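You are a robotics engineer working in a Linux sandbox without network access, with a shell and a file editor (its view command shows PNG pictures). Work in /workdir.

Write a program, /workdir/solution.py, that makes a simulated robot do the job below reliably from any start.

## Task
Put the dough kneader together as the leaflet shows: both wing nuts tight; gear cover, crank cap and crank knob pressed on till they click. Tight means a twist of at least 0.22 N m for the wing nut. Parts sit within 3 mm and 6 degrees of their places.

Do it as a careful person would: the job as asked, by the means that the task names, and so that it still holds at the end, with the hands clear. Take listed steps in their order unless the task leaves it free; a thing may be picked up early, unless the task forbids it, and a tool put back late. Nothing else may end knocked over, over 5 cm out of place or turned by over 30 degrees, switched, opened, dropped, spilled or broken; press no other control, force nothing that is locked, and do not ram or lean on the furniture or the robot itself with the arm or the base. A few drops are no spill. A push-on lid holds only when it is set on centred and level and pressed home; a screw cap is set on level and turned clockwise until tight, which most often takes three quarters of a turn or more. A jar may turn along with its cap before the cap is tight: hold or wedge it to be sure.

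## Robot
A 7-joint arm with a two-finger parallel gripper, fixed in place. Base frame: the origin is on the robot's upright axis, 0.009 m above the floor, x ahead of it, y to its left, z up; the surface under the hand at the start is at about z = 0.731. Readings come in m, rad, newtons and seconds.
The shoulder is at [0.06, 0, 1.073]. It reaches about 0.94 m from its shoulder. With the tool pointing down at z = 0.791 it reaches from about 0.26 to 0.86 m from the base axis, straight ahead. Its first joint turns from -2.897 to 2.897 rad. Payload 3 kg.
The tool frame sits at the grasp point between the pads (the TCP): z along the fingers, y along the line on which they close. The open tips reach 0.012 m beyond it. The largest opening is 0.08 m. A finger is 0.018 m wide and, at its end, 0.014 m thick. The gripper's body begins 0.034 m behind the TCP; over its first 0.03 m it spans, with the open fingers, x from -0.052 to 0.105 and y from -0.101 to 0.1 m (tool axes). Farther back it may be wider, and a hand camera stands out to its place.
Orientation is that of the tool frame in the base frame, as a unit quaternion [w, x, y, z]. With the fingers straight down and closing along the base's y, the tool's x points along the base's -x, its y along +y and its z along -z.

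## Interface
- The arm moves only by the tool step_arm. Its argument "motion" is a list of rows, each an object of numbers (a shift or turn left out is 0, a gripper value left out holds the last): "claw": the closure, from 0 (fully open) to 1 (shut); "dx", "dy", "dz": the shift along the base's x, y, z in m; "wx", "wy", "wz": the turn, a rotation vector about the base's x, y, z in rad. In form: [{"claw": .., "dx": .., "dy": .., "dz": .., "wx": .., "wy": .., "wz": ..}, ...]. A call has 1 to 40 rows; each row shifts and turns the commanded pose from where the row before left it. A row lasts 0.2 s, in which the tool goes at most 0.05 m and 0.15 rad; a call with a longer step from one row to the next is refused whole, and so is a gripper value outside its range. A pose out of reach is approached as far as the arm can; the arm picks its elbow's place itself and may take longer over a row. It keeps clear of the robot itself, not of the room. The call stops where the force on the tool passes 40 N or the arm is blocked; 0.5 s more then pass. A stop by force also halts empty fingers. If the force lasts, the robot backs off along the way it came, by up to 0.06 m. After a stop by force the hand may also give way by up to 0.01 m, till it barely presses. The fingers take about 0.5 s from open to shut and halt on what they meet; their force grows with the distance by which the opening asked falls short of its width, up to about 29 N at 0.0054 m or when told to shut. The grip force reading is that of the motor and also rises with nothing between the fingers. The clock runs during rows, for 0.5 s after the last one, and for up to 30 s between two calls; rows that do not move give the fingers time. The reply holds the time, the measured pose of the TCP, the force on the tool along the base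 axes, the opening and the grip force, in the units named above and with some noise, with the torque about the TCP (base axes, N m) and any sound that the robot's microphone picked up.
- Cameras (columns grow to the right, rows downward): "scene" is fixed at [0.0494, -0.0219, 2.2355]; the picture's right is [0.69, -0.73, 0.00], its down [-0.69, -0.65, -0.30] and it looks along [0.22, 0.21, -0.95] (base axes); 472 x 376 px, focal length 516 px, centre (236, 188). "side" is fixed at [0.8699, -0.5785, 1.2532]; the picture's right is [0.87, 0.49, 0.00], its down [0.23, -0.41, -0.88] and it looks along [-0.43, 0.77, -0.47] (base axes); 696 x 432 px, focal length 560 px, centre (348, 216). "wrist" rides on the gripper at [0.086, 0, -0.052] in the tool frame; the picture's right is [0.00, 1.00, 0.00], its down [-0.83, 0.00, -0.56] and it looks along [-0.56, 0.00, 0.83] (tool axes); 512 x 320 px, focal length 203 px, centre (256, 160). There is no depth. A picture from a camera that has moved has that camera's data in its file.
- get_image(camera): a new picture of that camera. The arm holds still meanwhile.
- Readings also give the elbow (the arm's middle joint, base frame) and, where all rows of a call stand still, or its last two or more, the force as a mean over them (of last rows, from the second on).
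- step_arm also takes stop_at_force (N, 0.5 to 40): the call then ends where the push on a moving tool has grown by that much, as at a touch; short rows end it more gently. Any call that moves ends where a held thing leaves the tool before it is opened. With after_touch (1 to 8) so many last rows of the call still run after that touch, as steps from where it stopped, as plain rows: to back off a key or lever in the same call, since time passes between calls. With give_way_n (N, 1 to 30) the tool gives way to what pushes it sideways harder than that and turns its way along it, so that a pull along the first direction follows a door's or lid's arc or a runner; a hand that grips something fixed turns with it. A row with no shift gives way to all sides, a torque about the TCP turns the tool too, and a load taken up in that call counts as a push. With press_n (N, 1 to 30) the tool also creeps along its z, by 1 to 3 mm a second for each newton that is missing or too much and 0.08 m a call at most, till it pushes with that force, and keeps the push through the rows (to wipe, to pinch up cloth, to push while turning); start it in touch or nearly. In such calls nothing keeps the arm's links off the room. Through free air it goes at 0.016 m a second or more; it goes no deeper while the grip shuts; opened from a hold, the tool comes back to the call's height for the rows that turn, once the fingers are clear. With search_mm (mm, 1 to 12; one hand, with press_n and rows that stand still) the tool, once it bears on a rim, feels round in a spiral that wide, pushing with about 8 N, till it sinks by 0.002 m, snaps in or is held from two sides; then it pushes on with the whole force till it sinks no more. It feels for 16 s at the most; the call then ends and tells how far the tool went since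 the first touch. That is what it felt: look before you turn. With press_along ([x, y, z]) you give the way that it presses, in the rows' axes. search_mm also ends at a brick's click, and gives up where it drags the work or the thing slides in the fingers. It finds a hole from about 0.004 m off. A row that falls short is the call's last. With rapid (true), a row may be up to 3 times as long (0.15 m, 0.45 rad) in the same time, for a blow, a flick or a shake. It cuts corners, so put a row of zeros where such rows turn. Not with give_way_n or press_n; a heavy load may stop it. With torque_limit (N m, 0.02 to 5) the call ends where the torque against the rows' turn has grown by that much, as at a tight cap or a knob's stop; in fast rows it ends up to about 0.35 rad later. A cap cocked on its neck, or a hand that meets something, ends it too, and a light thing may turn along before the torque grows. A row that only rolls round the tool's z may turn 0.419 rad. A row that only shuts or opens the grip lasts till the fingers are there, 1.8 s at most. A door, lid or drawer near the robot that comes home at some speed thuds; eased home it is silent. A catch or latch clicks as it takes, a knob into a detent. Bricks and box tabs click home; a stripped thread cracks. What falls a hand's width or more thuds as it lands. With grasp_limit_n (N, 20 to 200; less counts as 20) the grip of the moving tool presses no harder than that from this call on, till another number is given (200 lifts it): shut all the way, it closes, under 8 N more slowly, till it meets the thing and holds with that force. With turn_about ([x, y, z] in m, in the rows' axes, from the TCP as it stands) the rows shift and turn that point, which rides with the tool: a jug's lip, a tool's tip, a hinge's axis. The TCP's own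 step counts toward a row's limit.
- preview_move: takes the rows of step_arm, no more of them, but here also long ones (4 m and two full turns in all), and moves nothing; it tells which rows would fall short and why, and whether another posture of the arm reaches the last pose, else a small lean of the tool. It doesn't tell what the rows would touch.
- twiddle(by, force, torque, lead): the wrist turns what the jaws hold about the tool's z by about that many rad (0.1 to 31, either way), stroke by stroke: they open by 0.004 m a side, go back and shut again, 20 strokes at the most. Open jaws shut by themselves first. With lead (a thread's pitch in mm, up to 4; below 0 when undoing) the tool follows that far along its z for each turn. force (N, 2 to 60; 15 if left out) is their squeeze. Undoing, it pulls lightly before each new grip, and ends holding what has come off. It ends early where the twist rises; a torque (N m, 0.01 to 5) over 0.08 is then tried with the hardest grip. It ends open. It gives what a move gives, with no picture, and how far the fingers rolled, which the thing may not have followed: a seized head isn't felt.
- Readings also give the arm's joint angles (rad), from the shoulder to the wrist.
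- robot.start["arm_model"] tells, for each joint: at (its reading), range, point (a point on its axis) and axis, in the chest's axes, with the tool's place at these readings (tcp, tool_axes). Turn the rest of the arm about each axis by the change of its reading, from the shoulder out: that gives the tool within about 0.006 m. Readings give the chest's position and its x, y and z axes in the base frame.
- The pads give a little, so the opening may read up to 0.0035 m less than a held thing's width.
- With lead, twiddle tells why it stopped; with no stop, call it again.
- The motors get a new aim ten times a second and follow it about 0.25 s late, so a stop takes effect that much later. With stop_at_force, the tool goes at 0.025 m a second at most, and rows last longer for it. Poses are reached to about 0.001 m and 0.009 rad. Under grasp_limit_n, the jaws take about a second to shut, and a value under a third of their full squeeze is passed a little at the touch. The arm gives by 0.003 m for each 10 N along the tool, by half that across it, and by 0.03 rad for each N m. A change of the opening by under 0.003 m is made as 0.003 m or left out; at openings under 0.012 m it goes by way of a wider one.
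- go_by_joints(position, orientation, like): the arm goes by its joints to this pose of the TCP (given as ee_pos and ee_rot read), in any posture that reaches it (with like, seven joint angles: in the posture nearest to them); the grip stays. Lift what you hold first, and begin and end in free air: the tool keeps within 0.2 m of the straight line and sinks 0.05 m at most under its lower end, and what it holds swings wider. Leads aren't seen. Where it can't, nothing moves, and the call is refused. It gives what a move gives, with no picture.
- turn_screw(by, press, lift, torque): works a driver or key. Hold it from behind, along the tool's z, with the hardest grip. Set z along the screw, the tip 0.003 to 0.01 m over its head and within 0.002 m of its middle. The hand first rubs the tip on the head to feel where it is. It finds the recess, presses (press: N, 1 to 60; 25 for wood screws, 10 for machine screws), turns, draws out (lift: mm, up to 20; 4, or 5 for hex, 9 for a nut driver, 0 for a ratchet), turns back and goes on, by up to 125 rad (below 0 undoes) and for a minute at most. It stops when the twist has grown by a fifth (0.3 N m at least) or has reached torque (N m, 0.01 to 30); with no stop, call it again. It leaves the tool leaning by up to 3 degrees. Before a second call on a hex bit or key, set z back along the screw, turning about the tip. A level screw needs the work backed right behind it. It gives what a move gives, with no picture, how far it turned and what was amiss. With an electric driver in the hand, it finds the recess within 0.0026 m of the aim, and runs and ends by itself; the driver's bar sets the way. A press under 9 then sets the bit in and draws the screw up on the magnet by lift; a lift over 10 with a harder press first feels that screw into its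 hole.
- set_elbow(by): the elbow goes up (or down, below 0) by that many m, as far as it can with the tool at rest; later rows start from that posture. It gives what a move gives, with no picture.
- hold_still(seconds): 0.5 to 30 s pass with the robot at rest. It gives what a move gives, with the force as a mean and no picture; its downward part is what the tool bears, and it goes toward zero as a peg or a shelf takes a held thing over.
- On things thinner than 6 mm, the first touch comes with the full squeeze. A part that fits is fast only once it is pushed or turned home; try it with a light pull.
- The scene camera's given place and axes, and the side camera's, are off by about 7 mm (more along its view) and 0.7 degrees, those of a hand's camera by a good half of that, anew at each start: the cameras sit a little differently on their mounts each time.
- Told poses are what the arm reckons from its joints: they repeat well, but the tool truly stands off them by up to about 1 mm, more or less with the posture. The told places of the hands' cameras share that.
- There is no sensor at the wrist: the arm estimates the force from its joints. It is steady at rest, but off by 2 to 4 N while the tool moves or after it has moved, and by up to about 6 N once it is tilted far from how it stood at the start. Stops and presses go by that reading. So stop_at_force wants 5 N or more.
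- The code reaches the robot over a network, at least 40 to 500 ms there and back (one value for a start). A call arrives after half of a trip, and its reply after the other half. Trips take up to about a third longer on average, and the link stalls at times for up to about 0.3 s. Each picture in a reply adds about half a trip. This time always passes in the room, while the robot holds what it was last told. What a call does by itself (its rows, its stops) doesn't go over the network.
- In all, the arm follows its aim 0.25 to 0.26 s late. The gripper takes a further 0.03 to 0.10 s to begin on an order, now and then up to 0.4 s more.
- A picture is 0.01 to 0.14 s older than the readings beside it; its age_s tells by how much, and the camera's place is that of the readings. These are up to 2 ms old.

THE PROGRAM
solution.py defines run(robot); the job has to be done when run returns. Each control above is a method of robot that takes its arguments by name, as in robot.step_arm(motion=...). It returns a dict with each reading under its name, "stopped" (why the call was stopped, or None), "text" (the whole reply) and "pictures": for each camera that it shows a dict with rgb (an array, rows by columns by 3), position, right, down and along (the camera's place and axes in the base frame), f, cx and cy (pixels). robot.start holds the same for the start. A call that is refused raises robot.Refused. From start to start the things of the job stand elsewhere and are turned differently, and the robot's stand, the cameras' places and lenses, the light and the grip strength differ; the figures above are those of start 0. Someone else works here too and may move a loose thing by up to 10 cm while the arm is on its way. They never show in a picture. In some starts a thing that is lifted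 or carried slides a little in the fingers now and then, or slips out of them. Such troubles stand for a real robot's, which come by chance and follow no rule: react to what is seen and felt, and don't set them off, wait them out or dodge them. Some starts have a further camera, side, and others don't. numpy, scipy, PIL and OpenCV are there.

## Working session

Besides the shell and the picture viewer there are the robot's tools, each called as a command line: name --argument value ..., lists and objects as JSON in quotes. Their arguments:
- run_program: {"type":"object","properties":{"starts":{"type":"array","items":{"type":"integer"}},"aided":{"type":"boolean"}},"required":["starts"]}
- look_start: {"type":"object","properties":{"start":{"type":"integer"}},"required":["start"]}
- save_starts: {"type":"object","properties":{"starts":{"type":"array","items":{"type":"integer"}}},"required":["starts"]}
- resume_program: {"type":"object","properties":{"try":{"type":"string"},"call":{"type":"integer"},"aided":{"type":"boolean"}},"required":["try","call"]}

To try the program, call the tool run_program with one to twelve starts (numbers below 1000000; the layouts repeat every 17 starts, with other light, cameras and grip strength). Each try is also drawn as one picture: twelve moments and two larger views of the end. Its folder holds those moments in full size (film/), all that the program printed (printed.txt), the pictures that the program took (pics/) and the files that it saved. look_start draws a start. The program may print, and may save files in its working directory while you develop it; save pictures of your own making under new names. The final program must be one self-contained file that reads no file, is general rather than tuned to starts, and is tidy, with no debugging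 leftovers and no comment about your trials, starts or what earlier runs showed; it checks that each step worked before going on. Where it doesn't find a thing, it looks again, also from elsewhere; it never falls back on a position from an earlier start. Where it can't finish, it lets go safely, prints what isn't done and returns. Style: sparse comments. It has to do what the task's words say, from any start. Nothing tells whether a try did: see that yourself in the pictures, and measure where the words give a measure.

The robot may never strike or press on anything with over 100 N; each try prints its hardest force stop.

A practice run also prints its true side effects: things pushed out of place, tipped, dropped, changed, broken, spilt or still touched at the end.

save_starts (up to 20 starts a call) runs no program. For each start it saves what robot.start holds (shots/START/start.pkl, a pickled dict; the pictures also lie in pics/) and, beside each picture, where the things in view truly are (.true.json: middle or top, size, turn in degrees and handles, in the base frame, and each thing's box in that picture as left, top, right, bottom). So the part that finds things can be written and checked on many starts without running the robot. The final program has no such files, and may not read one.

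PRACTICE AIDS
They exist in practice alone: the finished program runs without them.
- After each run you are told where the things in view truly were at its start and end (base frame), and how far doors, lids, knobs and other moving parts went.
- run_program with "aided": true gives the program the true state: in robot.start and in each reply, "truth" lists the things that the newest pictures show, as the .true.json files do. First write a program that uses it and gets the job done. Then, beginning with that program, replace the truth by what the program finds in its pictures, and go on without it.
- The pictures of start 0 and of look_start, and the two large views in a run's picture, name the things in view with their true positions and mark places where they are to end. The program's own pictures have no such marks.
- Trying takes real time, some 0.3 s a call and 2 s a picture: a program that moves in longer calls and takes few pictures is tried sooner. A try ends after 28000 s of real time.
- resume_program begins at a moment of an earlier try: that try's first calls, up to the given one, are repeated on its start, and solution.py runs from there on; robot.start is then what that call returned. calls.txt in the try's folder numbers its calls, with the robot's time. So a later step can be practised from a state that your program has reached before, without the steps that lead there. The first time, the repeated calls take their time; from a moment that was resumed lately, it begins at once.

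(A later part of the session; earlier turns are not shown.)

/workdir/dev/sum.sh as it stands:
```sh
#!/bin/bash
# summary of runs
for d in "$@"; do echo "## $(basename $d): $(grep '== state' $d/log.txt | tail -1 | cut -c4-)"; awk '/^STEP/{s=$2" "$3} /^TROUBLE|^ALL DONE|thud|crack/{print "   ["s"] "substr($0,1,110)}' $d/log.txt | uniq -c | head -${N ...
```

run_program --starts '[0,1,2,3,5,6,7,8,11,12,13,15]'

```text
start 0: the program ran to its end; ended at 130 s after 63 calls; force stops 1, the hardest at 40 N; side effects: none; picture: runs/023_start0/film.png
truly, at the start (base frame, m): kneader base middle [0.422, 0.288, 0.802], turned -45.0 degrees; kneader bowl middle [0.219, 0.653, 0.784], turned 132.0 degrees; drive shaft middle [0.285, 0.436, 0.804], turned -49.0 degrees; dough blade middle [0.028, 0.505, 0.764], turned 132.0 degrees; pillar sleeve middle [0.384, 0.521, 0.791], turned -49.0 degrees; pillar sleeve middle [0.335, 0.479, 0.791], turned -49.0 degrees; kneader bridge middle [0.677, -0.012, 0.765], turned 41.0 degrees; post washer middle [0.458, 0.044, 0.747], turned -49.0 degrees; post washer middle [0.494, 0.002, 0.747], turned -49.0 degrees; brass bush middle [0.624, 0.035, 0.747], turned -49.0 degrees; large gear middle [0.84, 0.206, 0.74], turned -123.0 degrees; steel pinion middle [0.587, 0.143, 0.767], turned -78.0 degrees; kneader crank middle [0.355, 0.117, 0.744], turned 136.0 degrees; breaker rod middle [0.16, 0.414, 0.779], turned -49.0 degrees; water dripper middle [0.105, 0.458, 0.761], turned 4.0 degrees; wing nut middle [0.498, -0.075, 0.742], turned 22.0 degrees
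truly, at the end (base frame, m): kneader base middle [0.422, 0.288, 0.802], turned -45.0 degrees; kneader bowl middle [0.219, 0.653, 0.784], turned 132.0 degrees; drive shaft middle [0.285, 0.436, 0.804], turned -49.0 degrees; dough blade middle [0.028, 0.505, 0.764], turned 132.0 degrees; pillar sleeve middle [0.384, 0.521, 0.791], turned -49.0 degrees; pillar sleeve middle [0.335, 0.479, 0.791], turned -49.0 degrees; kneader bridge middle [0.677, -0.012, 0.765], turned 41.0 degrees; post washer middle [0.458, 0.044, 0.747], turned -49.0 degrees; post washer middle [0.494, 0.002, 0.747], turned -49.0 degrees; brass bush middle [0.624, 0.035, 0.747], turned -49.0 degrees; large gear middle [0.84, 0.206, 0.74], turned -123.0 degrees; steel pinion middle [0.587, 0.143, 0.767], turned -78.0 degrees; kneader crank middle [0.355, 0.117, 0.744], turned 136.0 degrees; breaker rod middle [0.16, 0.414, 0.779], turned -49.0 degrees; water dripper middle [0.105, 0.458, 0.761], turned 4.0 degrees; wing nut middle [0.498, -0.075, 0.742], turned 22.0 degrees

start 1: the program ran to its end; ended at 2125 s after 993 calls; force stops 0; side effects: kn crank is still touched; picture: runs/023_start1/film.png
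truly, at the start (base frame, m): kneader base middle [0.467, 0.201, 0.816], turned -58.0 degrees; kneader bowl middle [0.338, 0.583, 0.798], turned -82.0 degrees; drive shaft middle [0.357, 0.37, 0.818], turned -60.0 degrees; dough blade middle [0.14, 0.511, 0.775], turned 70.0 degrees; pillar sleeve middle [0.469, 0.435, 0.805], turned -60.0 degrees; pillar sleeve middle [0.413, 0.403, 0.805], turned -60.0 degrees; kneader bridge middle [0.661, -0.142, 0.779], turned 30.0 degrees; post washer middle [0.456, -0.047, 0.761], turned -60.0 degrees; post washer middle [0.483, -0.095, 0.761], turned -60.0 degrees; brass bush middle [0.617, -0.086, 0.761], turned -60.0 degrees; large gear middle [0.834, 0.057, 0.754], turned 147.0 degrees; steel pinion middle [0.655, -0.005, 0.781], turned 17.0 degrees; kneader crank middle [0.401, -0.002, 0.758], turned 66.0 degrees; breaker rod middle [0.229, 0.37, 0.793], turned -60.0 degrees; water dripper middle [0.297, 0.206, 0.767], turned -156.0 degrees; wing nut middle [0.368, 0.079, 0.754], turned 139.0 degrees
truly, at the end (base frame, m): kneader base middle [0.467, 0.2, 0.816], turned -58.0 degrees; kneader bowl middle [0.468, 0.201, 0.81], turned -123.0 degrees; drive shaft middle [0.467, 0.201, 0.84], turned -114.0 degrees; dough blade middle [0.476, 0.207, 0.804], turned 65.0 degrees; pillar sleeve middle [0.531, 0.099, 0.817], turned -52.0 degrees; pillar sleeve middle [0.402, 0.302, 0.817], turned -10.0 degrees; kneader bridge middle [0.467, 0.2, 0.884], turned -58.0 degrees; post washer middle [0.403, 0.302, 0.878], turned -145.0 degrees; post washer middle [0.531, 0.099, 0.878], turned -125.0 degrees; brass bush middle [0.467, 0.201, 0.878], turned -118.0 degrees; large gear middle [0.467, 0.201, 0.895], turned 123.0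 degrees; steel pinion middle [0.484, 0.172, 0.906], turned 121.0 degrees; kneader crank middle [0.501, 0.146, 0.956], turned -59.0 degrees; breaker rod middle [0.438, 0.248, 0.853], turned 163.0 degrees; water dripper middle [0.509, 0.136, 0.884], turned 137.0 degrees; wing nut middle [0.531, 0.099, 0.888], turned 107.0 degrees

start 2: the program ran to its end; ended at 1917 s after 1013 calls; force stops 0; side effects: kn crank is still touched; picture: runs/023_start2/film.png
truly, at the start (base frame, m): kneader base middle [0.403, 0.407, 0.817], turned -40.0 degrees; kneader bowl middle [0.128, 0.721, 0.799], turned 144.0 degrees; drive shaft middle [0.241, 0.529, 0.819], turned -39.0 degrees; dough blade middle [-0.003, 0.589, 0.779], turned 158.0 degrees; pillar sleeve middle [0.323, 0.63, 0.806], turned -39.0 degrees; pillar sleeve middle [0.282, 0.579, 0.806], turned -39.0 degrees; kneader bridge middle [0.705, 0.157, 0.78], turned 51.0 degrees; post washer middle [0.48, 0.173, 0.763], turned -39.0 degrees; post washer middle [0.522, 0.138, 0.763], turned -39.0 degrees; brass bush middle [0.645, 0.193, 0.762], turned -39.0 degrees; large gear middle [0.726, 0.301, 0.763], turned -39.0 degrees; steel pinion middle [0.804, 0.372, 0.774], turned -171.0 degrees; kneader crank middle [0.417, 0.206, 0.759], turned 46.0 degrees; breaker rod middle [0.121, 0.485, 0.794], turned -39.0 degrees; water dripper middle [0.099, 0.421, 0.768], turned 68.0 degrees; wing nut middle [0.24, 0.375, 0.755], turned -35.0 degrees
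truly, at the end (base frame, m): kneader base middle [0.402, 0.406, 0.817], turned -40.0 degrees; kneader bowl middle [0.402, 0.407, 0.811], turned 89.0 degrees; drive shaft middle [0.402, 0.406, 0.841], turned -101.0 degrees; dough blade middle [0.409, 0.414, 0.805], turned 79.0 degrees; pillar sleeve middle [0.495, 0.328, 0.818], turned -20.0 degrees; pillar sleeve middle [0.311, 0.483, 0.818], turned 8.0 degrees; kneader bridge middle [0.403, 0.405, 0.885], turned -40.0 degrees; post washer middle [0.31, 0.483, 0.88], turned 42.0 degrees; post washer middle [0.494, 0.328, 0.88], turned -143.0 degrees; brass bush middle [0.402, 0.405, 0.879], turned -33.0 degrees; large gear middle [0.402, 0.406, 0.896], turned -38.0 degrees; steel pinion middle [0.428, 0.384, 0.907], turned 136.0 degrees; kneader crank middle [0.451, 0.363, 0.959], turned -44.0 degrees; breaker rod middle [0.36, 0.441, 0.854], turned -169.0 degrees; water dripper middle [0.462, 0.357, 0.885], turned -39.0 degrees; wing nut middle [0.494, 0.328, 0.889], turned -20.0 degrees

start 3: the program ran to its end; ended at 715 s after 346 calls; force stops 0; side effects: none; picture: runs/023_start3/film.png
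truly, at the start (base frame, m): kneader base middle [0.439, 0.463, 0.803], turned -48.0 degrees; kneader bowl middle [0.269, 0.769, 0.785], turned -50.0 degrees; drive shaft middle [0.302, 0.614, 0.804], turned -50.0 degrees; dough blade middle [0.11, 0.7, 0.764], turned -16.0 degrees; pillar sleeve middle [0.401, 0.697, 0.792], turned -50.0 degrees; pillar sleeve middle [0.352, 0.656, 0.792], turned -50.0 degrees; kneader bridge middle [0.69, 0.162, 0.766], turned 40.0 degrees; post washer middle [0.472, 0.22, 0.748], turned -50.0 degrees; post washer middle [0.507, 0.178, 0.748], turned -50.0 degrees; brass bush middle [0.638, 0.209, 0.747], turned -50.0 degrees; large gear middle [0.675, 0.281, 0.748], turned 173.0 degrees; steel pinion middle [0.528, 0.084, 0.76], turned -70.0 degrees; kneader crank middle [0.361, 0.339, 0.745], turned -38.0 degrees; breaker rod middle [0.176, 0.592, 0.78], turned -50.0 degrees; water dripper middle [0.236, 0.463, 0.753], turned 23.0 degrees; wing nut middle [0.303, 0.406, 0.741], turned 58.0 degrees
truly, at the end (base frame, m): kneader base middle [0.439, 0.463, 0.803], turned -48.0 degrees; kneader bowl middle [0.439, 0.464, 0.797], turned -58.0 degrees; drive shaft middle [0.439, 0.464, 0.826], turned -47.0 degrees; dough blade middle [0.442, 0.454, 0.79], turned -46.0 degrees; pillar sleeve middle [0.359, 0.552, 0.804], turned 0.0 degrees; pillar sleeve middle [0.52, 0.373, 0.804], turned -104.0 degrees; kneader bridge middle [0.049, 0.72, 0.753], turned 120.0 degrees; post washer middle [0.472, 0.22, 0.748], turned -50.0 degrees; post washer middle [0.507, 0.178, 0.748], turned -50.0 degrees; brass bush middle [0.638, 0.209, 0.747], turned -50.0 degrees; large gear middle [0.675, 0.281, 0.748], turned 173.0 degrees; steel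 pinion middle [0.528, 0.084, 0.76], turned -70.0 degrees; kneader crank middle [0.765, 0.056, 0.745], turned -150.0 degrees; breaker rod middle [0.176, 0.592, 0.78], turned -50.0 degrees; water dripper middle [0.236, 0.463, 0.753], turned 23.0 degrees; wing nut middle [0.399, 0.26, 0.741], turned -30.0 degrees

start 5: the program ran to its end; ended at 1679 s after 848 calls; force stops 0; side effects: none; picture: runs/023_start5/film.png
truly, at the start (base frame, m): kneader base middle [0.38, 0.414, 0.815], turned -32.0 degrees; kneader bowl middle [0.118, 0.646, 0.797], turned -32.0 degrees; drive shaft middle [0.198, 0.509, 0.816], turned -32.0 degrees; dough blade middle [-0.02, 0.497, 0.776], turned -117.0 degrees; pillar sleeve middle [0.266, 0.619, 0.804], turned -32.0 degrees; pillar sleeve middle [0.232, 0.564, 0.804], turned -32.0 degrees; kneader bridge middle [0.707, 0.2, 0.778], turned 58.0 degrees; post washer middle [0.481, 0.187, 0.76], turned -32.0 degrees; post washer middle [0.528, 0.158, 0.76], turned -32.0 degrees; brass bush middle [0.642, 0.229, 0.759], turned -32.0 degrees; large gear middle [0.8, 0.427, 0.752], turned 179.0 degrees; steel pinion middle [0.611, 0.156, 0.78], turned 136.0 degrees; kneader crank middle [0.61, 0.331, 0.765], turned 148.0 degrees; breaker rod middle [0.085, 0.449, 0.792], turned -32.0 degrees; water dripper middle [0.217, 0.372, 0.765], turned 156.0 degrees; wing nut middle [0.412, 0.23, 0.753], turned 108.0 degrees
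truly, at the end (base frame, m): kneader base middle [0.38, 0.414, 0.815], turned -32.0 degrees; kneader bowl middle [0.38, 0.415, 0.809], turned -62.0 degrees; drive shaft middle [0.381, 0.414, 0.838], turned -91.0 degrees; dough blade middle [0.371, 0.414, 0.802], turned -152.0 degrees; pillar sleeve middle [0.482, 0.35, 0.816], turned -23.0 degrees; pillar sleeve middle [0.279, 0.477, 0.816], turned 6.0 degrees; kneader bridge middle [0.381, 0.413, 0.883], turned -32.0 degrees; post washer middle [0.278, 0.477, 0.877], turned 50.0 degrees; post washer middle [0.483, 0.351, 0.877], turned -118.0 degrees; brass bush middle [0.381, 0.414, 0.877], turned -129.0 degrees; large gear middle [0.381, 0.414, 0.894], turned -32.0 degrees; steel pinion middle [0.409, 0.396, 0.905], turned 148.0 degrees; kneader crank middle [0.499, 0.572, 0.757], turned 149.0 degrees; breaker rod middle [0.216, 0.478, 0.756], turned -58.0 degrees; water dripper middle [0.446, 0.374, 0.882], turned 88.0 degrees; wing nut middle [0.278, 0.477, 0.887], turned 155.0 degrees

start 6: the program ran to its end; ended at 415 s after 191 calls; force stops 0; side effects: none; picture: runs/023_start6/film.png
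truly, at the start (base frame, m): kneader base middle [0.523, 0.383, 0.811], turned -55.0 degrees; kneader bowl middle [0.381, 0.764, 0.793], turned -132.0 degrees; drive shaft middle [0.42, 0.547, 0.813], turned -56.0 degrees; dough blade middle [0.188, 0.694, 0.769], turned 59.0 degrees; pillar sleeve middle [0.529, 0.619, 0.8], turned -56.0 degrees; pillar sleeve middle [0.474, 0.583, 0.8], turned -56.0 degrees; kneader bridge middle [0.754, 0.054, 0.774], turned 34.0 degrees; post washer middle [0.543, 0.137, 0.756], turned -56.0 degrees; post washer middle [0.574, 0.091, 0.756], turned -56.0 degrees; brass bush middle [0.707, 0.107, 0.756], turned -56.0 degrees; large gear middle [0.904, 0.219, 0.749], turned 140.0 degrees; steel pinion middle [0.758, 0.147, 0.776], turned -56.0 degrees; kneader crank middle [0.448, 0.233, 0.753], turned 163.0 degrees; breaker rod middle [0.293, 0.541, 0.788], turned -56.0 degrees; water dripper middle [0.38, 0.352, 0.762], turned 151.0 degrees; wing nut middle [0.813, -0.046, 0.749], turned 173.0 degrees
truly, at the end (base frame, m): kneader base middle [0.523, 0.383, 0.811], turned -55.0 degrees; kneader bowl middle [0.381, 0.764, 0.793], turned -132.0 degrees; drive shaft middle [0.42, 0.547, 0.813], turned -56.0 degrees; dough blade middle [0.188, 0.694, 0.769], turned 59.0 degrees; pillar sleeve middle [0.529, 0.619, 0.8], turned -56.0 degrees; pillar sleeve middle [0.474, 0.583, 0.8], turned -56.0 degrees; kneader bridge middle [0.754, 0.054, 0.774], turned 34.0 degrees; post washer middle [0.543, 0.137, 0.756], turned -56.0 degrees; post washer middle [0.574, 0.091, 0.756], turned -56.0 degrees; brass bush middle [0.707, 0.107, 0.756], turned -56.0 degrees; large gear middle [0.904, 0.219, 0.749], turned 140.0 degrees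; steel pinion middle [0.758, 0.147, 0.776], turned -56.0 degrees; kneader crank middle [0.448, 0.233, 0.753], turned 163.0 degrees; breaker rod middle [0.293, 0.541, 0.788], turned -56.0 degrees; water dripper middle [0.38, 0.352, 0.762], turned 151.0 degrees; wing nut middle [0.813, -0.046, 0.749], turned 173.0 degrees

start 7: the program ran to its end; ended at 1058 s after 561 calls; force stops 0; side effects: none; picture: runs/023_start7/film.png
truly, at the start (base frame, m): kneader base middle [0.429, -0.207, 0.803], turned -102.0 degrees; kneader bowl middle [0.598, 0.164, 0.785], turned 67.0 degrees; drive shaft middle [0.47, -0.007, 0.805], turned -103.0 degrees; dough blade middle [0.382, 0.186, 0.765], turned 13.0 degrees; pillar sleeve middle [0.597, -0.036, 0.792], turned -103.0 degrees; pillar sleeve middle [0.533, -0.021, 0.792], turned -103.0 degrees; kneader bridge middle [0.342, -0.588, 0.766], turned -13.0 degrees; post washer middle [0.256, -0.378, 0.748], turned -103.0 degrees; post washer middle [0.244, -0.432, 0.748], turned -103.0 degrees; brass bush middle [0.347, -0.517, 0.748], turned -103.0 degrees; large gear middle [0.48, -0.542, 0.749], turned -103.0 degrees; steel pinion middle [0.635, -0.557, 0.76], turned 69.0 degrees; kneader crank middle [0.61, -0.611, 0.745], turned -12.0 degrees; breaker rod middle [0.378, 0.081, 0.78], turned -103.0 degrees; water dripper middle [0.292, 0.037, 0.754], turned 174.0 degrees; wing nut middle [0.28, -0.168, 0.741], turned -178.0 degrees
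truly, at the end (base frame, m): kneader base middle [0.429, -0.207, 0.803], turned -102.0 degrees; kneader bowl middle [0.43, -0.208, 0.797], turned 28.0 degrees; drive shaft middle [0.429, -0.208, 0.827], turned -164.0 degrees; dough blade middle [0.44, -0.21, 0.791], turned 17.0 degrees; pillar sleeve middle [0.403, -0.325, 0.804], turned -92.0 degrees; pillar sleeve middle [0.454, -0.089, 0.804], turned -63.0 degrees; kneader bridge middle [0.429, -0.207, 0.871], turned -102.0 degrees; post washer middle [0.455, -0.089, 0.865], turned 141.0 degrees; post washer middle [0.404, -0.323, 0.865], turned -12.0 degrees; brass bush middle [0.347, -0.517, 0.748], turned -103.0 degrees; large gear middle [0.48, -0.543, 0.749], turned -103.0 degrees; steel pinion middle [0.635, -0.557, 0.76], turned 69.0 degrees; kneader crank middle [0.61, -0.611, 0.745], turned -12.0 degrees; breaker rod middle [0.378, 0.081, 0.78], turned -103.0 degrees; water dripper middle [0.292, 0.037, 0.754], turned 174.0 degrees; wing nut middle [0.454, -0.09, 0.875], turned -83.0 degrees

start 8: the program ran to its end; ended at 594 s after 271 calls; force stops 0; side effects: none; picture: runs/023_start8/film.png
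truly, at the start (base frame, m): kneader base middle [0.377, 0.405, 0.816], turned -39.0 degrees; kneader bowl middle [0.157, 0.677, 0.798], turned -41.0 degrees; drive shaft middle [0.214, 0.529, 0.818], turned -41.0 degrees; dough blade middle [0.022, 0.529, 0.778], turned -129.0 degrees; pillar sleeve middle [0.299, 0.628, 0.806], turned -41.0 degrees; pillar sleeve middle [0.256, 0.578, 0.806], turned -41.0 degrees; kneader bridge middle [0.668, 0.145, 0.78], turned 49.0 degrees; post washer middle [0.443, 0.167, 0.762], turned -41.0 degrees; post washer middle [0.485, 0.131, 0.762], turned -41.0 degrees; brass bush middle [0.609, 0.183, 0.761], turned -41.0 degrees; large gear middle [0.781, 0.447, 0.754], turned 16.0 degrees; steel pinion middle [0.378, 0.147, 0.774], turned 147.0 degrees; kneader crank middle [0.58, 0.287, 0.767], turned -41.0 degrees; breaker rod middle [0.093, 0.488, 0.794], turned -41.0 degrees; water dripper middle [0.347, 0.236, 0.767], turned 165.0 degrees; wing nut middle [0.523, 0.108, 0.762], turned 103.0 degrees
truly, at the end (base frame, m): kneader base middle [0.377, 0.405, 0.816], turned -39.0 degrees; kneader bowl middle [0.157, 0.677, 0.798], turned -41.0 degrees; drive shaft middle [0.214, 0.529, 0.818], turned -41.0 degrees; dough blade middle [0.022, 0.529, 0.778], turned -129.0 degrees; pillar sleeve middle [0.299, 0.628, 0.806], turned -41.0 degrees; pillar sleeve middle [0.256, 0.578, 0.806], turned -41.0 degrees; kneader bridge middle [0.668, 0.145, 0.78], turned 49.0 degrees; post washer middle [0.443, 0.167, 0.762], turned -41.0 degrees; post washer middle [0.485, 0.131, 0.762], turned -41.0 degrees; brass bush middle [0.609, 0.183, 0.761], turned -41.0 degrees; large gear middle [0.578, 0.492, 0.754], turned -120.0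 degrees; steel pinion middle [0.378, 0.147, 0.774], turned 147.0 degrees; kneader crank middle [0.58, 0.287, 0.767], turned -41.0 degrees; breaker rod middle [0.093, 0.488, 0.794], turned -41.0 degrees; water dripper middle [0.347, 0.236, 0.767], turned 165.0 degrees; wing nut middle [0.523, 0.108, 0.762], turned 103.0 degrees

start 11: the program ran to its end; ended at 1538 s after 774 calls; force stops 0; side effects: none; picture: runs/023_start11/film.png
truly, at the start (base frame, m): kneader base middle [0.476, 0.053, 0.821], turned -84.0 degrees; kneader bowl middle [0.529, 0.461, 0.802], turned 20.0 degrees; drive shaft middle [0.466, 0.255, 0.822], turned -86.0 degrees; dough blade middle [0.327, 0.496, 0.779], turned 58.0 degrees; pillar sleeve middle [0.596, 0.264, 0.81], turned -86.0 degrees; pillar sleeve middle [0.531, 0.259, 0.81], turned -86.0 degrees; kneader bridge middle [0.513, -0.339, 0.784], turned 4.0 degrees; post washer middle [0.371, -0.163, 0.766], turned -86.0 degrees; post washer middle [0.375, -0.218, 0.766], turned -86.0 degrees; brass bush middle [0.498, -0.27, 0.765], turned -86.0 degrees; large gear middle [0.606, -0.254, 0.766], turned -105.0 degrees; steel pinion middle [0.353, -0.271, 0.786], turned -26.0 degrees; kneader crank middle [0.329, -0.004, 0.763], turned 138.0 degrees; breaker rod middle [0.352, 0.312, 0.798], turned -86.0 degrees; water dripper middle [0.322, 0.072, 0.771], turned -85.0 degrees; wing nut middle [0.833, -0.171, 0.758], turned -165.0 degrees
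truly, at the end (base frame, m): kneader base middle [0.474, 0.049, 0.821], turned -82.0 degrees; kneader bowl middle [0.474, 0.05, 0.814], turned -25.0 degrees; drive shaft middle [0.474, 0.05, 0.844], turned -145.0 degrees; dough blade middle [0.484, 0.05, 0.808], turned 30.0 degrees; pillar sleeve middle [0.492, -0.07, 0.822], turned -73.0 degrees; pillar sleeve middle [0.458, 0.168, 0.822], turned -31.0 degrees; kneader bridge middle [0.474, 0.048, 0.889], turned -82.0 degrees; post washer middle [0.458, 0.168, 0.883], turned -3.0 degrees; post washer middle [0.491, -0.07, 0.883], turned 4.0 degrees; brass bush middle [0.474, 0.049, 0.882], turned -98.0 degrees; large gear middle [0.474, 0.05, 0.899], turned -82.0 degrees; steel pinion middle [0.479, 0.016, 0.911], turned 98.0 degrees; kneader crank middle [0.689, 0.034, 0.763], turned 120.0 degrees; breaker rod middle [0.352, 0.312, 0.798], turned -86.0 degrees; water dripper middle [0.338, -0.009, 0.766], turned -128.0 degrees; wing nut middle [0.457, 0.168, 0.893], turned -72.0 degrees

start 12: the program ran to its end; ended at 782 s after 361 calls; force stops 0; side effects: none; picture: runs/023_start12/film.png
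truly, at the start (base frame, m): kneader base middle [0.42, 0.449, 0.809], turned -40.0 degrees; kneader bowl middle [0.155, 0.764, 0.791], turned 22.0 degrees; drive shaft middle [0.252, 0.568, 0.81], turned -40.0 degrees; dough blade middle [0.009, 0.575, 0.769], turned -25.0 degrees; pillar sleeve middle [0.335, 0.668, 0.798], turned -40.0 degrees; pillar sleeve middle [0.294, 0.618, 0.798], turned -40.0 degrees; kneader bridge middle [0.714, 0.192, 0.772], turned 50.0 degrees; post washer middle [0.488, 0.21, 0.754], turned -40.0 degrees; post washer middle [0.531, 0.175, 0.754], turned -40.0 degrees; brass bush middle [0.653, 0.229, 0.753], turned -40.0 degrees; large gear middle [0.842, 0.164, 0.746], turned 44.0 degrees; steel pinion middle [0.648, 0.318, 0.774], turned -180.0 degrees; kneader crank middle [0.419, 0.261, 0.751], turned -68.0 degrees; breaker rod middle [0.132, 0.525, 0.786], turned -40.0 degrees; water dripper middle [0.185, 0.472, 0.767], turned 64.0 degrees; wing nut middle [0.27, 0.381, 0.746], turned -169.0 degrees
truly, at the end (base frame, m): kneader base middle [0.42, 0.449, 0.809], turned -40.0 degrees; kneader bowl middle [0.42, 0.45, 0.803], turned -18.0 degrees; drive shaft middle [0.42, 0.449, 0.832], turned -101.0 degrees; dough blade middle [0.423, 0.44, 0.796], turned -41.0 degrees; pillar sleeve middle [0.328, 0.525, 0.81], turned -30.0 degrees; pillar sleeve middle [0.513, 0.372, 0.81], turned -3.0 degrees; kneader bridge middle [0.42, 0.449, 0.877], turned -39.0 degrees; brass bush middle [0.653, 0.229, 0.753], turned -40.0 degrees; large gear middle [0.842, 0.164, 0.746], turned 44.0 degrees; steel pinion middle [0.648, 0.318, 0.774], turned -180.0 degrees; kneader crank middle [0.419, 0.261, 0.751], turned -68.0 degrees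; breaker rod middle [0.132, 0.525, 0.786], turned -40.0 degrees; water dripper middle [0.184, 0.472, 0.767], turned 64.0 degrees; wing nut middle [0.27, 0.381, 0.746], turned -169.0 degrees; wing nut middle [0.355, 0.322, 0.746], turned -125.0 degrees; gear cover middle [0.839, 0.382, 0.753], turned -111.0 degrees

start 13: the program ran to its end; ended at 1255 s after 558 calls; force stops 0; side effects: none; picture: runs/023_start13/film.png
truly, at the start (base frame, m): kneader base middle [0.418, 0.505, 0.805], turned -34.0 degrees; kneader bowl middle [0.116, 0.786, 0.786], turned 43.0 degrees; drive shaft middle [0.239, 0.606, 0.806], turned -34.0 degrees; dough blade middle [0.192, 0.46, 0.761], turned -10.0 degrees; pillar sleeve middle [0.311, 0.714, 0.794], turned -34.0 degrees; pillar sleeve middle [0.275, 0.66, 0.794], turned -34.0 degrees; kneader bridge middle [0.738, 0.281, 0.768], turned 56.0 degrees; post washer middle [0.512, 0.275, 0.75], turned -34.0 degrees; post washer middle [0.557, 0.245, 0.75], turned -34.0 degrees; brass bush middle [0.674, 0.312, 0.749], turned -34.0 degrees; large gear middle [0.729, 0.402, 0.75], turned -116.0 degrees; steel pinion middle [0.769, 0.536, 0.762], turned 71.0 degrees; kneader crank middle [0.635, 0.249, 0.755], turned -124.0 degrees; breaker rod middle [0.124, 0.55, 0.782], turned -34.0 degrees; water dripper middle [0.424, 0.338, 0.755], turned 71.0 degrees; wing nut middle [0.286, 0.436, 0.742], turned 84.0 degrees
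truly, at the end (base frame, m): kneader base middle [0.417, 0.506, 0.805], turned -33.0 degrees; kneader bowl middle [0.418, 0.507, 0.798], turned 20.0 degrees; drive shaft middle [0.418, 0.506, 0.828], turned -97.0 degrees; dough blade middle [0.422, 0.497, 0.792], turned -36.0 degrees; pillar sleeve middle [0.317, 0.571, 0.806], turned -11.0 degrees; pillar sleeve middle [0.518, 0.44, 0.806], turned -89.0 degrees; kneader bridge middle [0.417, 0.506, 0.873], turned -33.0 degrees; post washer middle [0.317, 0.572, 0.867], turned 51.0 degrees; post washer middle [0.518, 0.441, 0.867], turned -130.0 degrees; brass bush middle [0.674, 0.312, 0.749], turned -34.0 degrees; large gear middle [0.729, 0.402, 0.75], turned -116.0 degrees; steel pinion middle [0.769, 0.536, 0.762], turned 71.0 degrees; kneader crank middle [0.635, 0.249, 0.755], turned -124.0 degrees; breaker rod middle [0.124, 0.55, 0.782], turned -34.0 degrees; water dripper middle [0.424, 0.338, 0.755], turned 71.0 degrees; wing nut middle [0.317, 0.572, 0.877], turned -35.0 degrees

start 15: the program ran to its end; ended at 120 s after 55 calls; force stops 1, the hardest at 40 N; side effects: none; picture: runs/023_start15/film.png
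truly, at the start (base frame, m): kneader base middle [0.486, -0.056, 0.815], turned -93.0 degrees; kneader bowl middle [0.582, 0.388, 0.796], turned 120.0 degrees; drive shaft middle [0.482, 0.149, 0.817], turned -93.0 degrees; dough blade middle [0.391, 0.31, 0.777], turned -93.0 degrees; pillar sleeve middle [0.612, 0.142, 0.804], turned -93.0 degrees; pillar sleeve middle [0.547, 0.145, 0.804], turned -93.0 degrees; kneader bridge middle [0.454, -0.445, 0.778], turned -3.0 degrees; post washer middle [0.334, -0.253, 0.76], turned -93.0 degrees; post washer middle [0.331, -0.308, 0.76], turned -93.0 degrees; brass bush middle [0.448, -0.375, 0.76], turned -93.0 degrees; large gear middle [0.697, -0.375, 0.753], turned 111.0 degrees; steel pinion middle [0.512, -0.252, 0.78], turned 83.0 degrees; kneader crank middle [0.345, 0.0, 0.757], turned 26.0 degrees; breaker rod middle [0.376, 0.22, 0.792], turned -93.0 degrees; water dripper middle [0.315, 0.116, 0.766], turned 106.0 degrees; wing nut middle [0.319, -0.073, 0.753], turned 158.0 degrees
truly, at the end (base frame, m): kneader base middle [0.486, -0.056, 0.815], turned -93.0 degrees; kneader bowl middle [0.582, 0.388, 0.796], turned 120.0 degrees; drive shaft middle [0.482, 0.149, 0.817], turned -93.0 degrees; dough blade middle [0.391, 0.31, 0.777], turned -93.0 degrees; pillar sleeve middle [0.612, 0.142, 0.804], turned -93.0 degrees; pillar sleeve middle [0.547, 0.145, 0.804], turned -93.0 degrees; kneader bridge middle [0.454, -0.445, 0.778], turned -3.0 degrees; post washer middle [0.334, -0.253, 0.76], turned -93.0 degrees; post washer middle [0.331, -0.308, 0.76], turned -93.0 degrees; brass bush middle [0.448, -0.375, 0.76], turned -93.0 degrees; large gear middle [0.697, -0.375, 0.753], turned 111.0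 degrees; steel pinion middle [0.512, -0.252, 0.78], turned 83.0 degrees; kneader crank middle [0.345, 0.0, 0.757], turned 26.0 degrees; breaker rod middle [0.376, 0.22, 0.792], turned -93.0 degrees; water dripper middle [0.315, 0.116, 0.766], turned 106.0 degrees; wing nut middle [0.319, -0.073, 0.753], turned 158.0 degrees
```

```bash
cd /workdir; dev/sum.sh $(ls -d runs/* | tail -12)
```

```text
## 023_start0: 
      1    []     b=Job(Spy(robot));b.survey();save_state(b,'survey');b.gather();save_state(b,'gather');steps(b);b.arm.rise(
<run_path>.Trouble: the arm was stopped on its way
## 023_start1: state 15 call 877 pic 260 t 1855.5 cpu 101 MB 194 03:39:16
      1    [13 cover] TROUBLE the part slipped out of the fingers stopped in row 7: the held thing left the tool; the commanded pose
      1    [16 crank] TROUBLE something is in the way of the fingers 
      2    [16 crank] TROUBLE the crank does not go in 
      1    [16 crank]     b=Job(Spy(robot));b.survey();save_state(b,'survey');b.gather();save_state(b,'gather');steps(b);b.arm.rise(
<run_path>.Lost: the crank could not be fitted
## 023_start11: state 13 call 714 pic 225 t 1419.7 cpu 141 MB 194 03:30:14
      1    [14 dripper] TROUBLE the fingers missed the part 
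      2    [14 dripper] TROUBLE the dripper can't be taken as it lies out of reach, approached as far as the arm can: row 1
      1    [14 dripper]     b=Job(Spy(robot));b.survey();save_state(b,'survey');b.gather();save_state(b,'gather');steps(b);b.arm.rise(
<run_path>.Lost: the dripper could not be fitted
## 023_start12: state 6 call 325 pic 117 t 703.1 cpu 50 MB 192 03:08:39
      3    [7 washer] TROUBLE the washer can't be taken as it lies 
      1    [7 washer]     b=Job(Spy(robot));b.survey();save_state(b,'survey');b.gather();save_state(b,'gather');steps(b);b.arm.rise(
<run_path>.Lost: the washer could not be fitted
## 023_start13: state 8 call 519 pic 167 t 1161.1 cpu 135 MB 192 03:21:12
      1    [] TROUBLE something is in the way of the fingers the forearm leant on something, up to 10 N
      1    [9 nut] TROUBLE the nut can't be taken as it lies out of reach, approached as far as the arm can: row 1
      2    [9 nut] TROUBLE the nut can't be taken as it lies 
      1    [9 nut]     b=Job(Spy(robot));b.survey();save_state(b,'survey');b.gather();save_state(b,'gather');steps(b);b.arm.rise(
<run_path>.Lost: the nut could not be fitted
## 023_start15: 
      1    []     b=Job(Spy(robot));b.survey();save_state(b,'survey');b.gather();save_state(b,'gather');steps(b);b.arm.rise(
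<run_path>.Trouble: the arm was stopped on its way
## 023_start2: state 15 call 869 pic 265 t 1619.6 cpu 73 MB 194 03:29:46
      1    [8 nut] TROUBLE something is in the way of the fingers 
      3    [16 crank] TROUBLE the crank does not go in 
      1    [16 crank]     b=Job(Spy(robot));b.survey();save_state(b,'survey');b.gather();save_state(b,'gather');steps(b);b.arm.rise(
<run_path>.Lost: the crank could not be fitted
## 023_start3: state 4 call 279 pic 97 t 563.0 cpu 49 MB 194 03:05:28
      3    [5 bridge] TROUBLE something is in the way of the fingers 
      1    [5 bridge]     b=Job(Spy(robot));b.survey();save_state(b,'survey');b.gather();save_state(b,'gather');steps(b);b.arm.rise(
<run_path>.Lost: the bridge could not be fitted
## 023_start5: state 14 call 796 pic 247 t 1573.8 cpu 108 MB 195 03:33:46
      1    [13 cover] TROUBLE the part slipped out of the fingers stopped in row 9: the held thing left the tool; the commanded pose
      1    [15 rod]    SOUND 815 heard: thud
      1    [15 rod] TROUBLE the part slipped out of the fingers heard: thud | stopped in row 17: the held thing left the tool; the
      2    [15 rod] TROUBLE the rod can't be taken as it lies out of reach, approached as far as the arm can: row 1
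      1    [15 rod]     b=Job(Spy(robot));b.survey();save_state(b,'survey');b.gather();save_state(b,'gather');steps(b);b.arm.rise(
<run_path>.Lost: the rod could not be fitted
## 023_start6: 
      1    []     b=Job(Spy(robot));b.survey();save_state(b,'survey');b.gather();save_state(b,'gather');steps(b);b.arm.rise(
<run_path>.Lost: the gear is nowhere to be seen
## 023_start7: state 8 call 452 pic 146 t 824.7 cpu 52 MB 195 03:12:28
      1    [9 nut] TROUBLE the nut came off its post 
      1    [9 nut]    SOUND 533 heard: thud
      1    [9 nut] TROUBLE the nut came off its post heard: thud
      1    [9 nut] TROUBLE the nut can't be taken as it lies 
      1    [9 nut]     b=Job(Spy(robot));b.survey();save_state(b,'survey');b.gather();save_state(b,'gather');steps(b);b.arm.rise(
<run_path>.Lost: the nut could not be fitted
## 023_start8: state survey call 57 pic 27 t 122.0 cpu 72 MB 193 02:59:53
      1    [] TROUBLE something is in the way of the fingers 
      1    [] TROUBLE the pinion is nowhere to be seen 
      1    []     b=Job(Spy(robot));b.survey();save_state(b,'survey');b.gather();save_state(b,'gather');steps(b);b.arm.rise(
<run_path>.Lost: the pinion is nowhere to be seen
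```

```bash
cd /workdir; sed -i 's|/^TROUBLE\|ALL DONE|/^TROUBLE\|^ALL DONE|' dev/sum.sh; for s in 0 15; do echo "#### $s"; d=runs/023_start$s; awk '/FAILED/{exit} {print}' $d/log.txt | grep -E "^(pinion|gear|nut|  )" | cut -c1-260 | tail -14; tail -32 $d/texts.txt | grep -v -E "chest|joints allow|grasp_force|torque" | cut -c1-200 | tail -12; done
```

```text
#### 0
gear [353.46 238.85  -0.13] yaw 53.7 tilt [ 0. -0.] 1.01
nut [ 311.33 -199.13    2.01] yaw 67.9 tilt [17.  -0.3] 1.05
nut [455.71 -56.51  13.15] yaw -82.7 tilt [-14.3 132.6] 0.83
pinion [-144.45  339.12    6.13] yaw 100.0 tilt [-0. -0.] 0.97
  closeup base [ 0.21  0.   -0.13] yaw -0.0 tilt [0. 0.] 1.01
  closeup gear [ 0.14 -0.08  0.  ] yaw -0.1 tilt [-0. -0.] 1.44
   keyed [-11.1  -27.46  16.18  -0.19 -16.55  27.09  10.72  -5.64 -22.    21.63   5.27] [0.89 0.88 0.89 0.89]
  closeup nut [-0.07  0.51  0.05] yaw 0.5 tilt [0.  0.6] 0.94
  rescan nut [454.68 -56.23  12.46] yaw 94.2 tilt [ -9.3 126.4] 0.96
  closeup rod [ 0.07 -0.22 -0.44] yaw -9.0 tilt [0. 0.] 1.00
   travel stopped stopped in row 17: the force on the tool passed its limit at 40 N (the readings are from after the stop); the commanded pose is now the measured one [ 1.28  1.05 44.43] yaw -0.1 tilt [ 0.5 -0.1] [0.853, 1.126, 0.103, 0.787, -0.098, 1.222, 1.3
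# 62 get_image {'camera': 'wrist'} 
 taken
# 63 step_arm {'motion': 22, 'rapid': True} 
 t: 130.2
ee_pos: [0.558, 0.6263, 0.8788]
ee_rot: [0.002, 0.199, 0.98, 0.004]
ft_force: [-1.7, -0.2, -0.1]
grip_width: 0.0801
joint angles: [0.853, 1.126, 0.103, 0.787, -0.098, 1.222, 1.33]
elbow: [0.2651, 0.247, 1.135]
stops so far: 1, the hardest at 40 N
stopped in row 17: the force on the tool passed its limit at 40 N (the readings are from after the stop); the commanded pose is now the measured one
#### 15
gear [306.05 229.13  -0.18] yaw 89.9 tilt [ 0. -0.] 1.09
nut [  25.97 -165.42    0.09] yaw -108.4 tilt [-0. -0.] 1.01
nut [ 103.91 -134.28   -0.26] yaw 107.9 tilt [-0.  0.] 1.03
pinion [-190.15  324.31   11.03] yaw 114.0 tilt [-0. -0.] 0.89
  closeup base [ 0.3  -0.39 -0.44] yaw 0.0 tilt [-0. -0.] 0.99
  closeup gear [-0.17 -0.08 -0.87] yaw -0.1 tilt [-0. -0.] 1.39
   keyed [ -7.6  -23.96  19.68   3.31 -13.05 -29.41  14.22  -2.14 -18.51  25.13   8.77] [0.86 0.86 0.86 0.86]
   travel stopped stopped in row 18: the force on the tool passed its limit at 40 N (the readings are from after the stop); the commanded pose is now the measured one [-0.55  1.52 50.62] yaw 0.4 tilt [ 1.1 -0.1] [0.211, 0.895, -0.096, 1.141, 0.089, 1.089, 1.25
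elbow: [0.3359, -0.1191, 1.2003]
out of reach, approached as far as the arm can: row 1
# 55 step_arm {'motion': 24, 'rapid': True} 
 t: 120.2
ee_pos: [0.8211, 0.1161, 0.9033]
ee_rot: [0.006, 0.541, 0.841, 0.008]
ft_force: [-0.8, -0.2, -1.1]
grip_width: 0.0799
joint angles: [0.211, 0.895, -0.096, 1.141, 0.089, 1.089, 1.255]
elbow: [0.3531, 0.0549, 1.207]
stops so far: 1, the hardest at 40 N
stopped in row 18: the force on the tool passed its limit at 40 N (the readings are from after the stop); the commanded pose is now the measured one
```

```bash
cd /workdir && for s in 1 2; do echo "#### $s"; awk '/STEP 16/,/FAILED/' runs/023_start$s/log.txt | grep -v track | cut -c1-150 | head -$((s==1?24:16)); done; echo; echo "#### 11"; awk '/STEP 14/,/FAILED/' runs/023_start11/log.txt | cut -c1-150 | head -12; echo "#### 12"; awk '/STEP 7/,/FAILED/' runs/023_start12/log.txt | cut -c1-150 | head -8; grep ^washer runs/023_start12/log.txt; echo "#### 3"; awk '/STEP 5/,/FAILED/' runs/023_start3/log.txt | cut -c1-150 | head -14
```

```text
#### 1
STEP 16 crank
  review base [ 0.92 -0.8  -0.71] yaw 0.1 tilt [-0.  0.] 0.91
  review bridge [  0.16   0.28 124.55] yaw -0.1 tilt [ 0. -0.]
   keyed [  0.38  24.38 -11.62  12.38 -23.62] [0.56 0.56 0.56 0.56]
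  review pinion [ 32.57   0.38 133.38] yaw 178.1 tilt [0. 0.] 1.47
  closeup crank [-0.32  0.55 -0.27] yaw -0.0 tilt [0. 0.] 0.91
  grasp crank -0.9 [  0.   -0.  -14.5] yaw -0.0 tilt [0. 0.] cost 0.4 roll 1.24 lean 0 True
  blocked [-0.02 -0.49  4.46] yaw -0.0 tilt [0.1 0.2] stopped in row 11: the force on the tool changed by as much as was asked; the commanded pose now
TROUBLE something is in the way of the fingers 
  review base [ 0.3   0.16 -0.5 ] yaw -0.0 tilt [-0.  0.] 0.89
  review bridge [  0.25   0.33 124.55] yaw -0.1 tilt [ 0. -0.]
   keyed [  0.09  24.09 -11.91  12.09 -23.91] [0.57 0.57 0.57 0.57]
  review pinion [ 32.51   0.34 133.85] yaw 178.4 tilt [-0.  0.] 1.47
  closeup crank [-0.03  0.01  0.05] yaw -0.0 tilt [-0.  0.] 0.93
  grasp crank 0.9 [-36.    0.  -13.5] yaw -0.0 tilt [0. 0.] cost 2.4 roll 1.14 lean 0 True
  closed 0.0131 [ 0.5 -0.8  1.3] [-0.12  0.05  0.32] yaw -0.1 tilt [0.2 0.1]
  settled [-0.01 -0.12 15.84] yaw -0.3 tilt [-0.2 -0.1] [0. 0. 0.]
  lower 0 [0.43 0.43 3.14] yaw -0.3 tilt [-0.2 -0.1] [-0.1 -0.2  1.1] stopped in row 9: the force on the tool 
  rub [0.13 0.15 2.94] yaw 0.4 tilt [0.  0.5] [-2.3 -0.3  4.6] 
  lower 1 [-0.03  0.26  2.98] yaw 0.0 tilt [0.2 0.1] [-0.1 -0.9  0.4] stopped in row 5: the force on the tool 
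  rub [0.27 0.32 3.  ] yaw 0.2 tilt [-0.1  0.4] [-1.7 -1.3  4. ] 
  lower 2 [-0.1   0.35  2.98] yaw 0.0 tilt [0.  0.2] [-0.6 -1.5  1.3] stopped in row 4: the force on the tool 
  lower 3 [0.37 0.31 3.25] yaw 0.1 tilt [0.  0.2] [-0.3 -1.1  0.7] stopped in row 5: the force on the tool 
  rub [0.17 0.11 2.88] yaw 0.2 tilt [0.1 0.3] [-1.5 -0.9  4.9] 
#### 2
STEP 16 crank
  review base [ 0.37 -0.39 -0.18] yaw -0.2 tilt [-0.  0.] 0.88
  review bridge [  0.8    0.17 124.5 ] yaw 0.3 tilt [-0.4 -0. ]
   keyed [ -0.02  23.98 -12.02  11.98 -24.02] [0.57 0.57 0.57 0.57]
  review pinion [ 33.03   0.55 132.77] yaw -0.3 tilt [-0.  0.] 1.55
  closeup crank [ 0.35  0.15 -1.18] yaw 0.1 tilt [0. 0.] 0.89
  grasp crank -1.0 [  0.    0.  -14.5] yaw -0.0 tilt [0. 0.] cost 0.2 roll 0.29 lean 0 True
  closed 0.0211 [1.7 1.7 2.6] [ 0.2  -0.41  0.05] yaw 0.1 tilt [-0.1  0. ]
  settled [ 0.2  -0.21 15.88] yaw -0.2 tilt [0.1 0.1] [0. 0. 0.]
  lower 0 [-0.28  0.05  2.58] yaw -0.2 tilt [0.1 0.1] [-1.5  0.3  1.7] stopped in row 11: the force on the tool
  rub [-0.03  0.19  2.58] yaw -0.1 tilt [-0.1  0.1] [0.5 0.2 5.5] 
  lower 1 [0.1  0.2  2.78] yaw -0.1 tilt [-0.   0.1] [1.4 1.5 1.8] stopped in row 4: the force on the tool 
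  rub [-0.25  0.38  2.68] yaw -0.6 tilt [-0.  -0.2] [-0.8 -0.6  5.1] 
  lower 2 [-0.47  0.6   2.68] yaw -0.6 tilt [-0.1 -0.1] [0.5 1.  1. ] stopped in row 4: the force on the tool 
  lower 3 [0.06 0.03 2.69] yaw -0.5 tilt [-0.1  0. ] [0.7 1.6 2.1] stopped in row 5: the force on the tool 
  rub [-0.14  0.25  2.69] yaw -0.1 tilt [ 0.1 -0.2] [-1.4  0.1  4.5] 

#### 11
STEP 14 dripper
  review base [ 0.47  0.03 -0.37] yaw -0.4 tilt [-0.  0.] 0.91
  review bridge [  0.34  -0.65 124.5 ] yaw 0.2 tilt [-0.  0.]
  closeup dripper [-0.39 -0.35 -1.47] yaw 6.5 tilt [-0. -0.] 0.94
  grasp dripper 1.8 [  5.29   0.   -46.13] yaw -2.6 tilt [-0. -8.] cost 3.6 roll -0.38 lean 8 True
  closed 0.0 [-2.7  2.  -0.4] [0.07 0.43 0.51] yaw 0.2 tilt [ 0.1 -0.2]
TROUBLE the fingers missed the part 
  review base [ 0.18 -0.02 -0.32] yaw 0.1 tilt [-0.  0.] 0.92
  review bridge [  0.36  -0.61 124.5 ] yaw 0.2 tilt [-0.  0.]
  closeup dripper [ 1.96 -3.55 -8.78] yaw 0.3 tilt [-0. -0.] 0.04
  rescan dripper [ -41.85 -144.08   22.77] yaw 89.7 tilt [79.5 -3. ] 0.10
  searched dripper [('[  53.88 -128.13   16.53] yaw 43.0 tilt [ 60.6 -65.1]', '0.81')]
#### 12
STEP 7 washer
  review base [-0.66 -0.04  0.24] yaw -0.1 tilt [0. 0.] 0.77
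  review bridge [  0.33  -0.14 124.65] yaw 0.3 tilt [-0.3  0. ]
  closeup washer [-1.06 -1.    0.34] yaw 0.1 tilt [-0. -0.] 0.93
  grasp washer 60.0 None False
TROUBLE the washer can't be taken as it lies 
  review base [ 0.13 -0.06 -0.1 ] yaw -0.0 tilt [-0.  0.] 0.77
  review bridge [  0.24  -0.08 124.65] yaw 0.3 tilt [-0.3  0. ]
washer [ 204.84 -140.17   15.36] yaw 35.8 tilt [-0.  0.] 1.04
washer [352.98 187.81  -0.57] yaw 39.6 tilt [ 0. -0.] 1.05
#### 3
STEP 5 bridge
  review base [-0.16  0.13  0.07] yaw -0.0 tilt [0. 0.] 0.78
  closeup bridge [ 0.39 -0.    0.01] yaw 0.0 tilt [ 0. -0.] 1.01
  grasp bridge 15.2 [-0.  0. -8.] yaw -0.0 tilt [ 0. -0.] cost 1.6 roll 0.45 lean 0 False
  closed 0.0578 [-0.2  0.3  0.1] [0.16 0.51 0.61] yaw 0.1 tilt [-0.  -0.1]
   track [-0.32  0.09 -0.02] yaw 0.0 tilt [ 0.1 -0.1] [0.89 0.89 0.89 0.21 0.89] 0.0578
  spot [-451.97 -116.69    3.98] yaw 167.8 tilt [-0.1  0.2] 20.58968625380039
  closeup bridge [-0.03 -0.08 -4.07] yaw -0.0 tilt [-0.6  3. ] 1.03
  grasp bridge 14.0 [ 0. -0. -8.] yaw -0.0 tilt [-0. -0.] cost 0.4 roll 0.51 lean 3 False
  blocked [ 0.06 -0.59  4.41] yaw -0.4 tilt [-0.3 -0.4] stopped in row 15: the force on the tool changed by as much as was asked; the commanded pose n
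TROUBLE something is in the way of the fingers 
  review base [ 0.19 -0.04  0.13] yaw -0.0 tilt [0. 0.] 0.78
  closeup bridge [ 0.16 -0.22 -0.02] yaw 0.0 tilt [-0. -0.] 1.02
  grasp bridge 54.0 [-0.  0. -8.] yaw 0.0 tilt [ 0. -0.] cost 40.4 roll 0.51 lean 3 False
```

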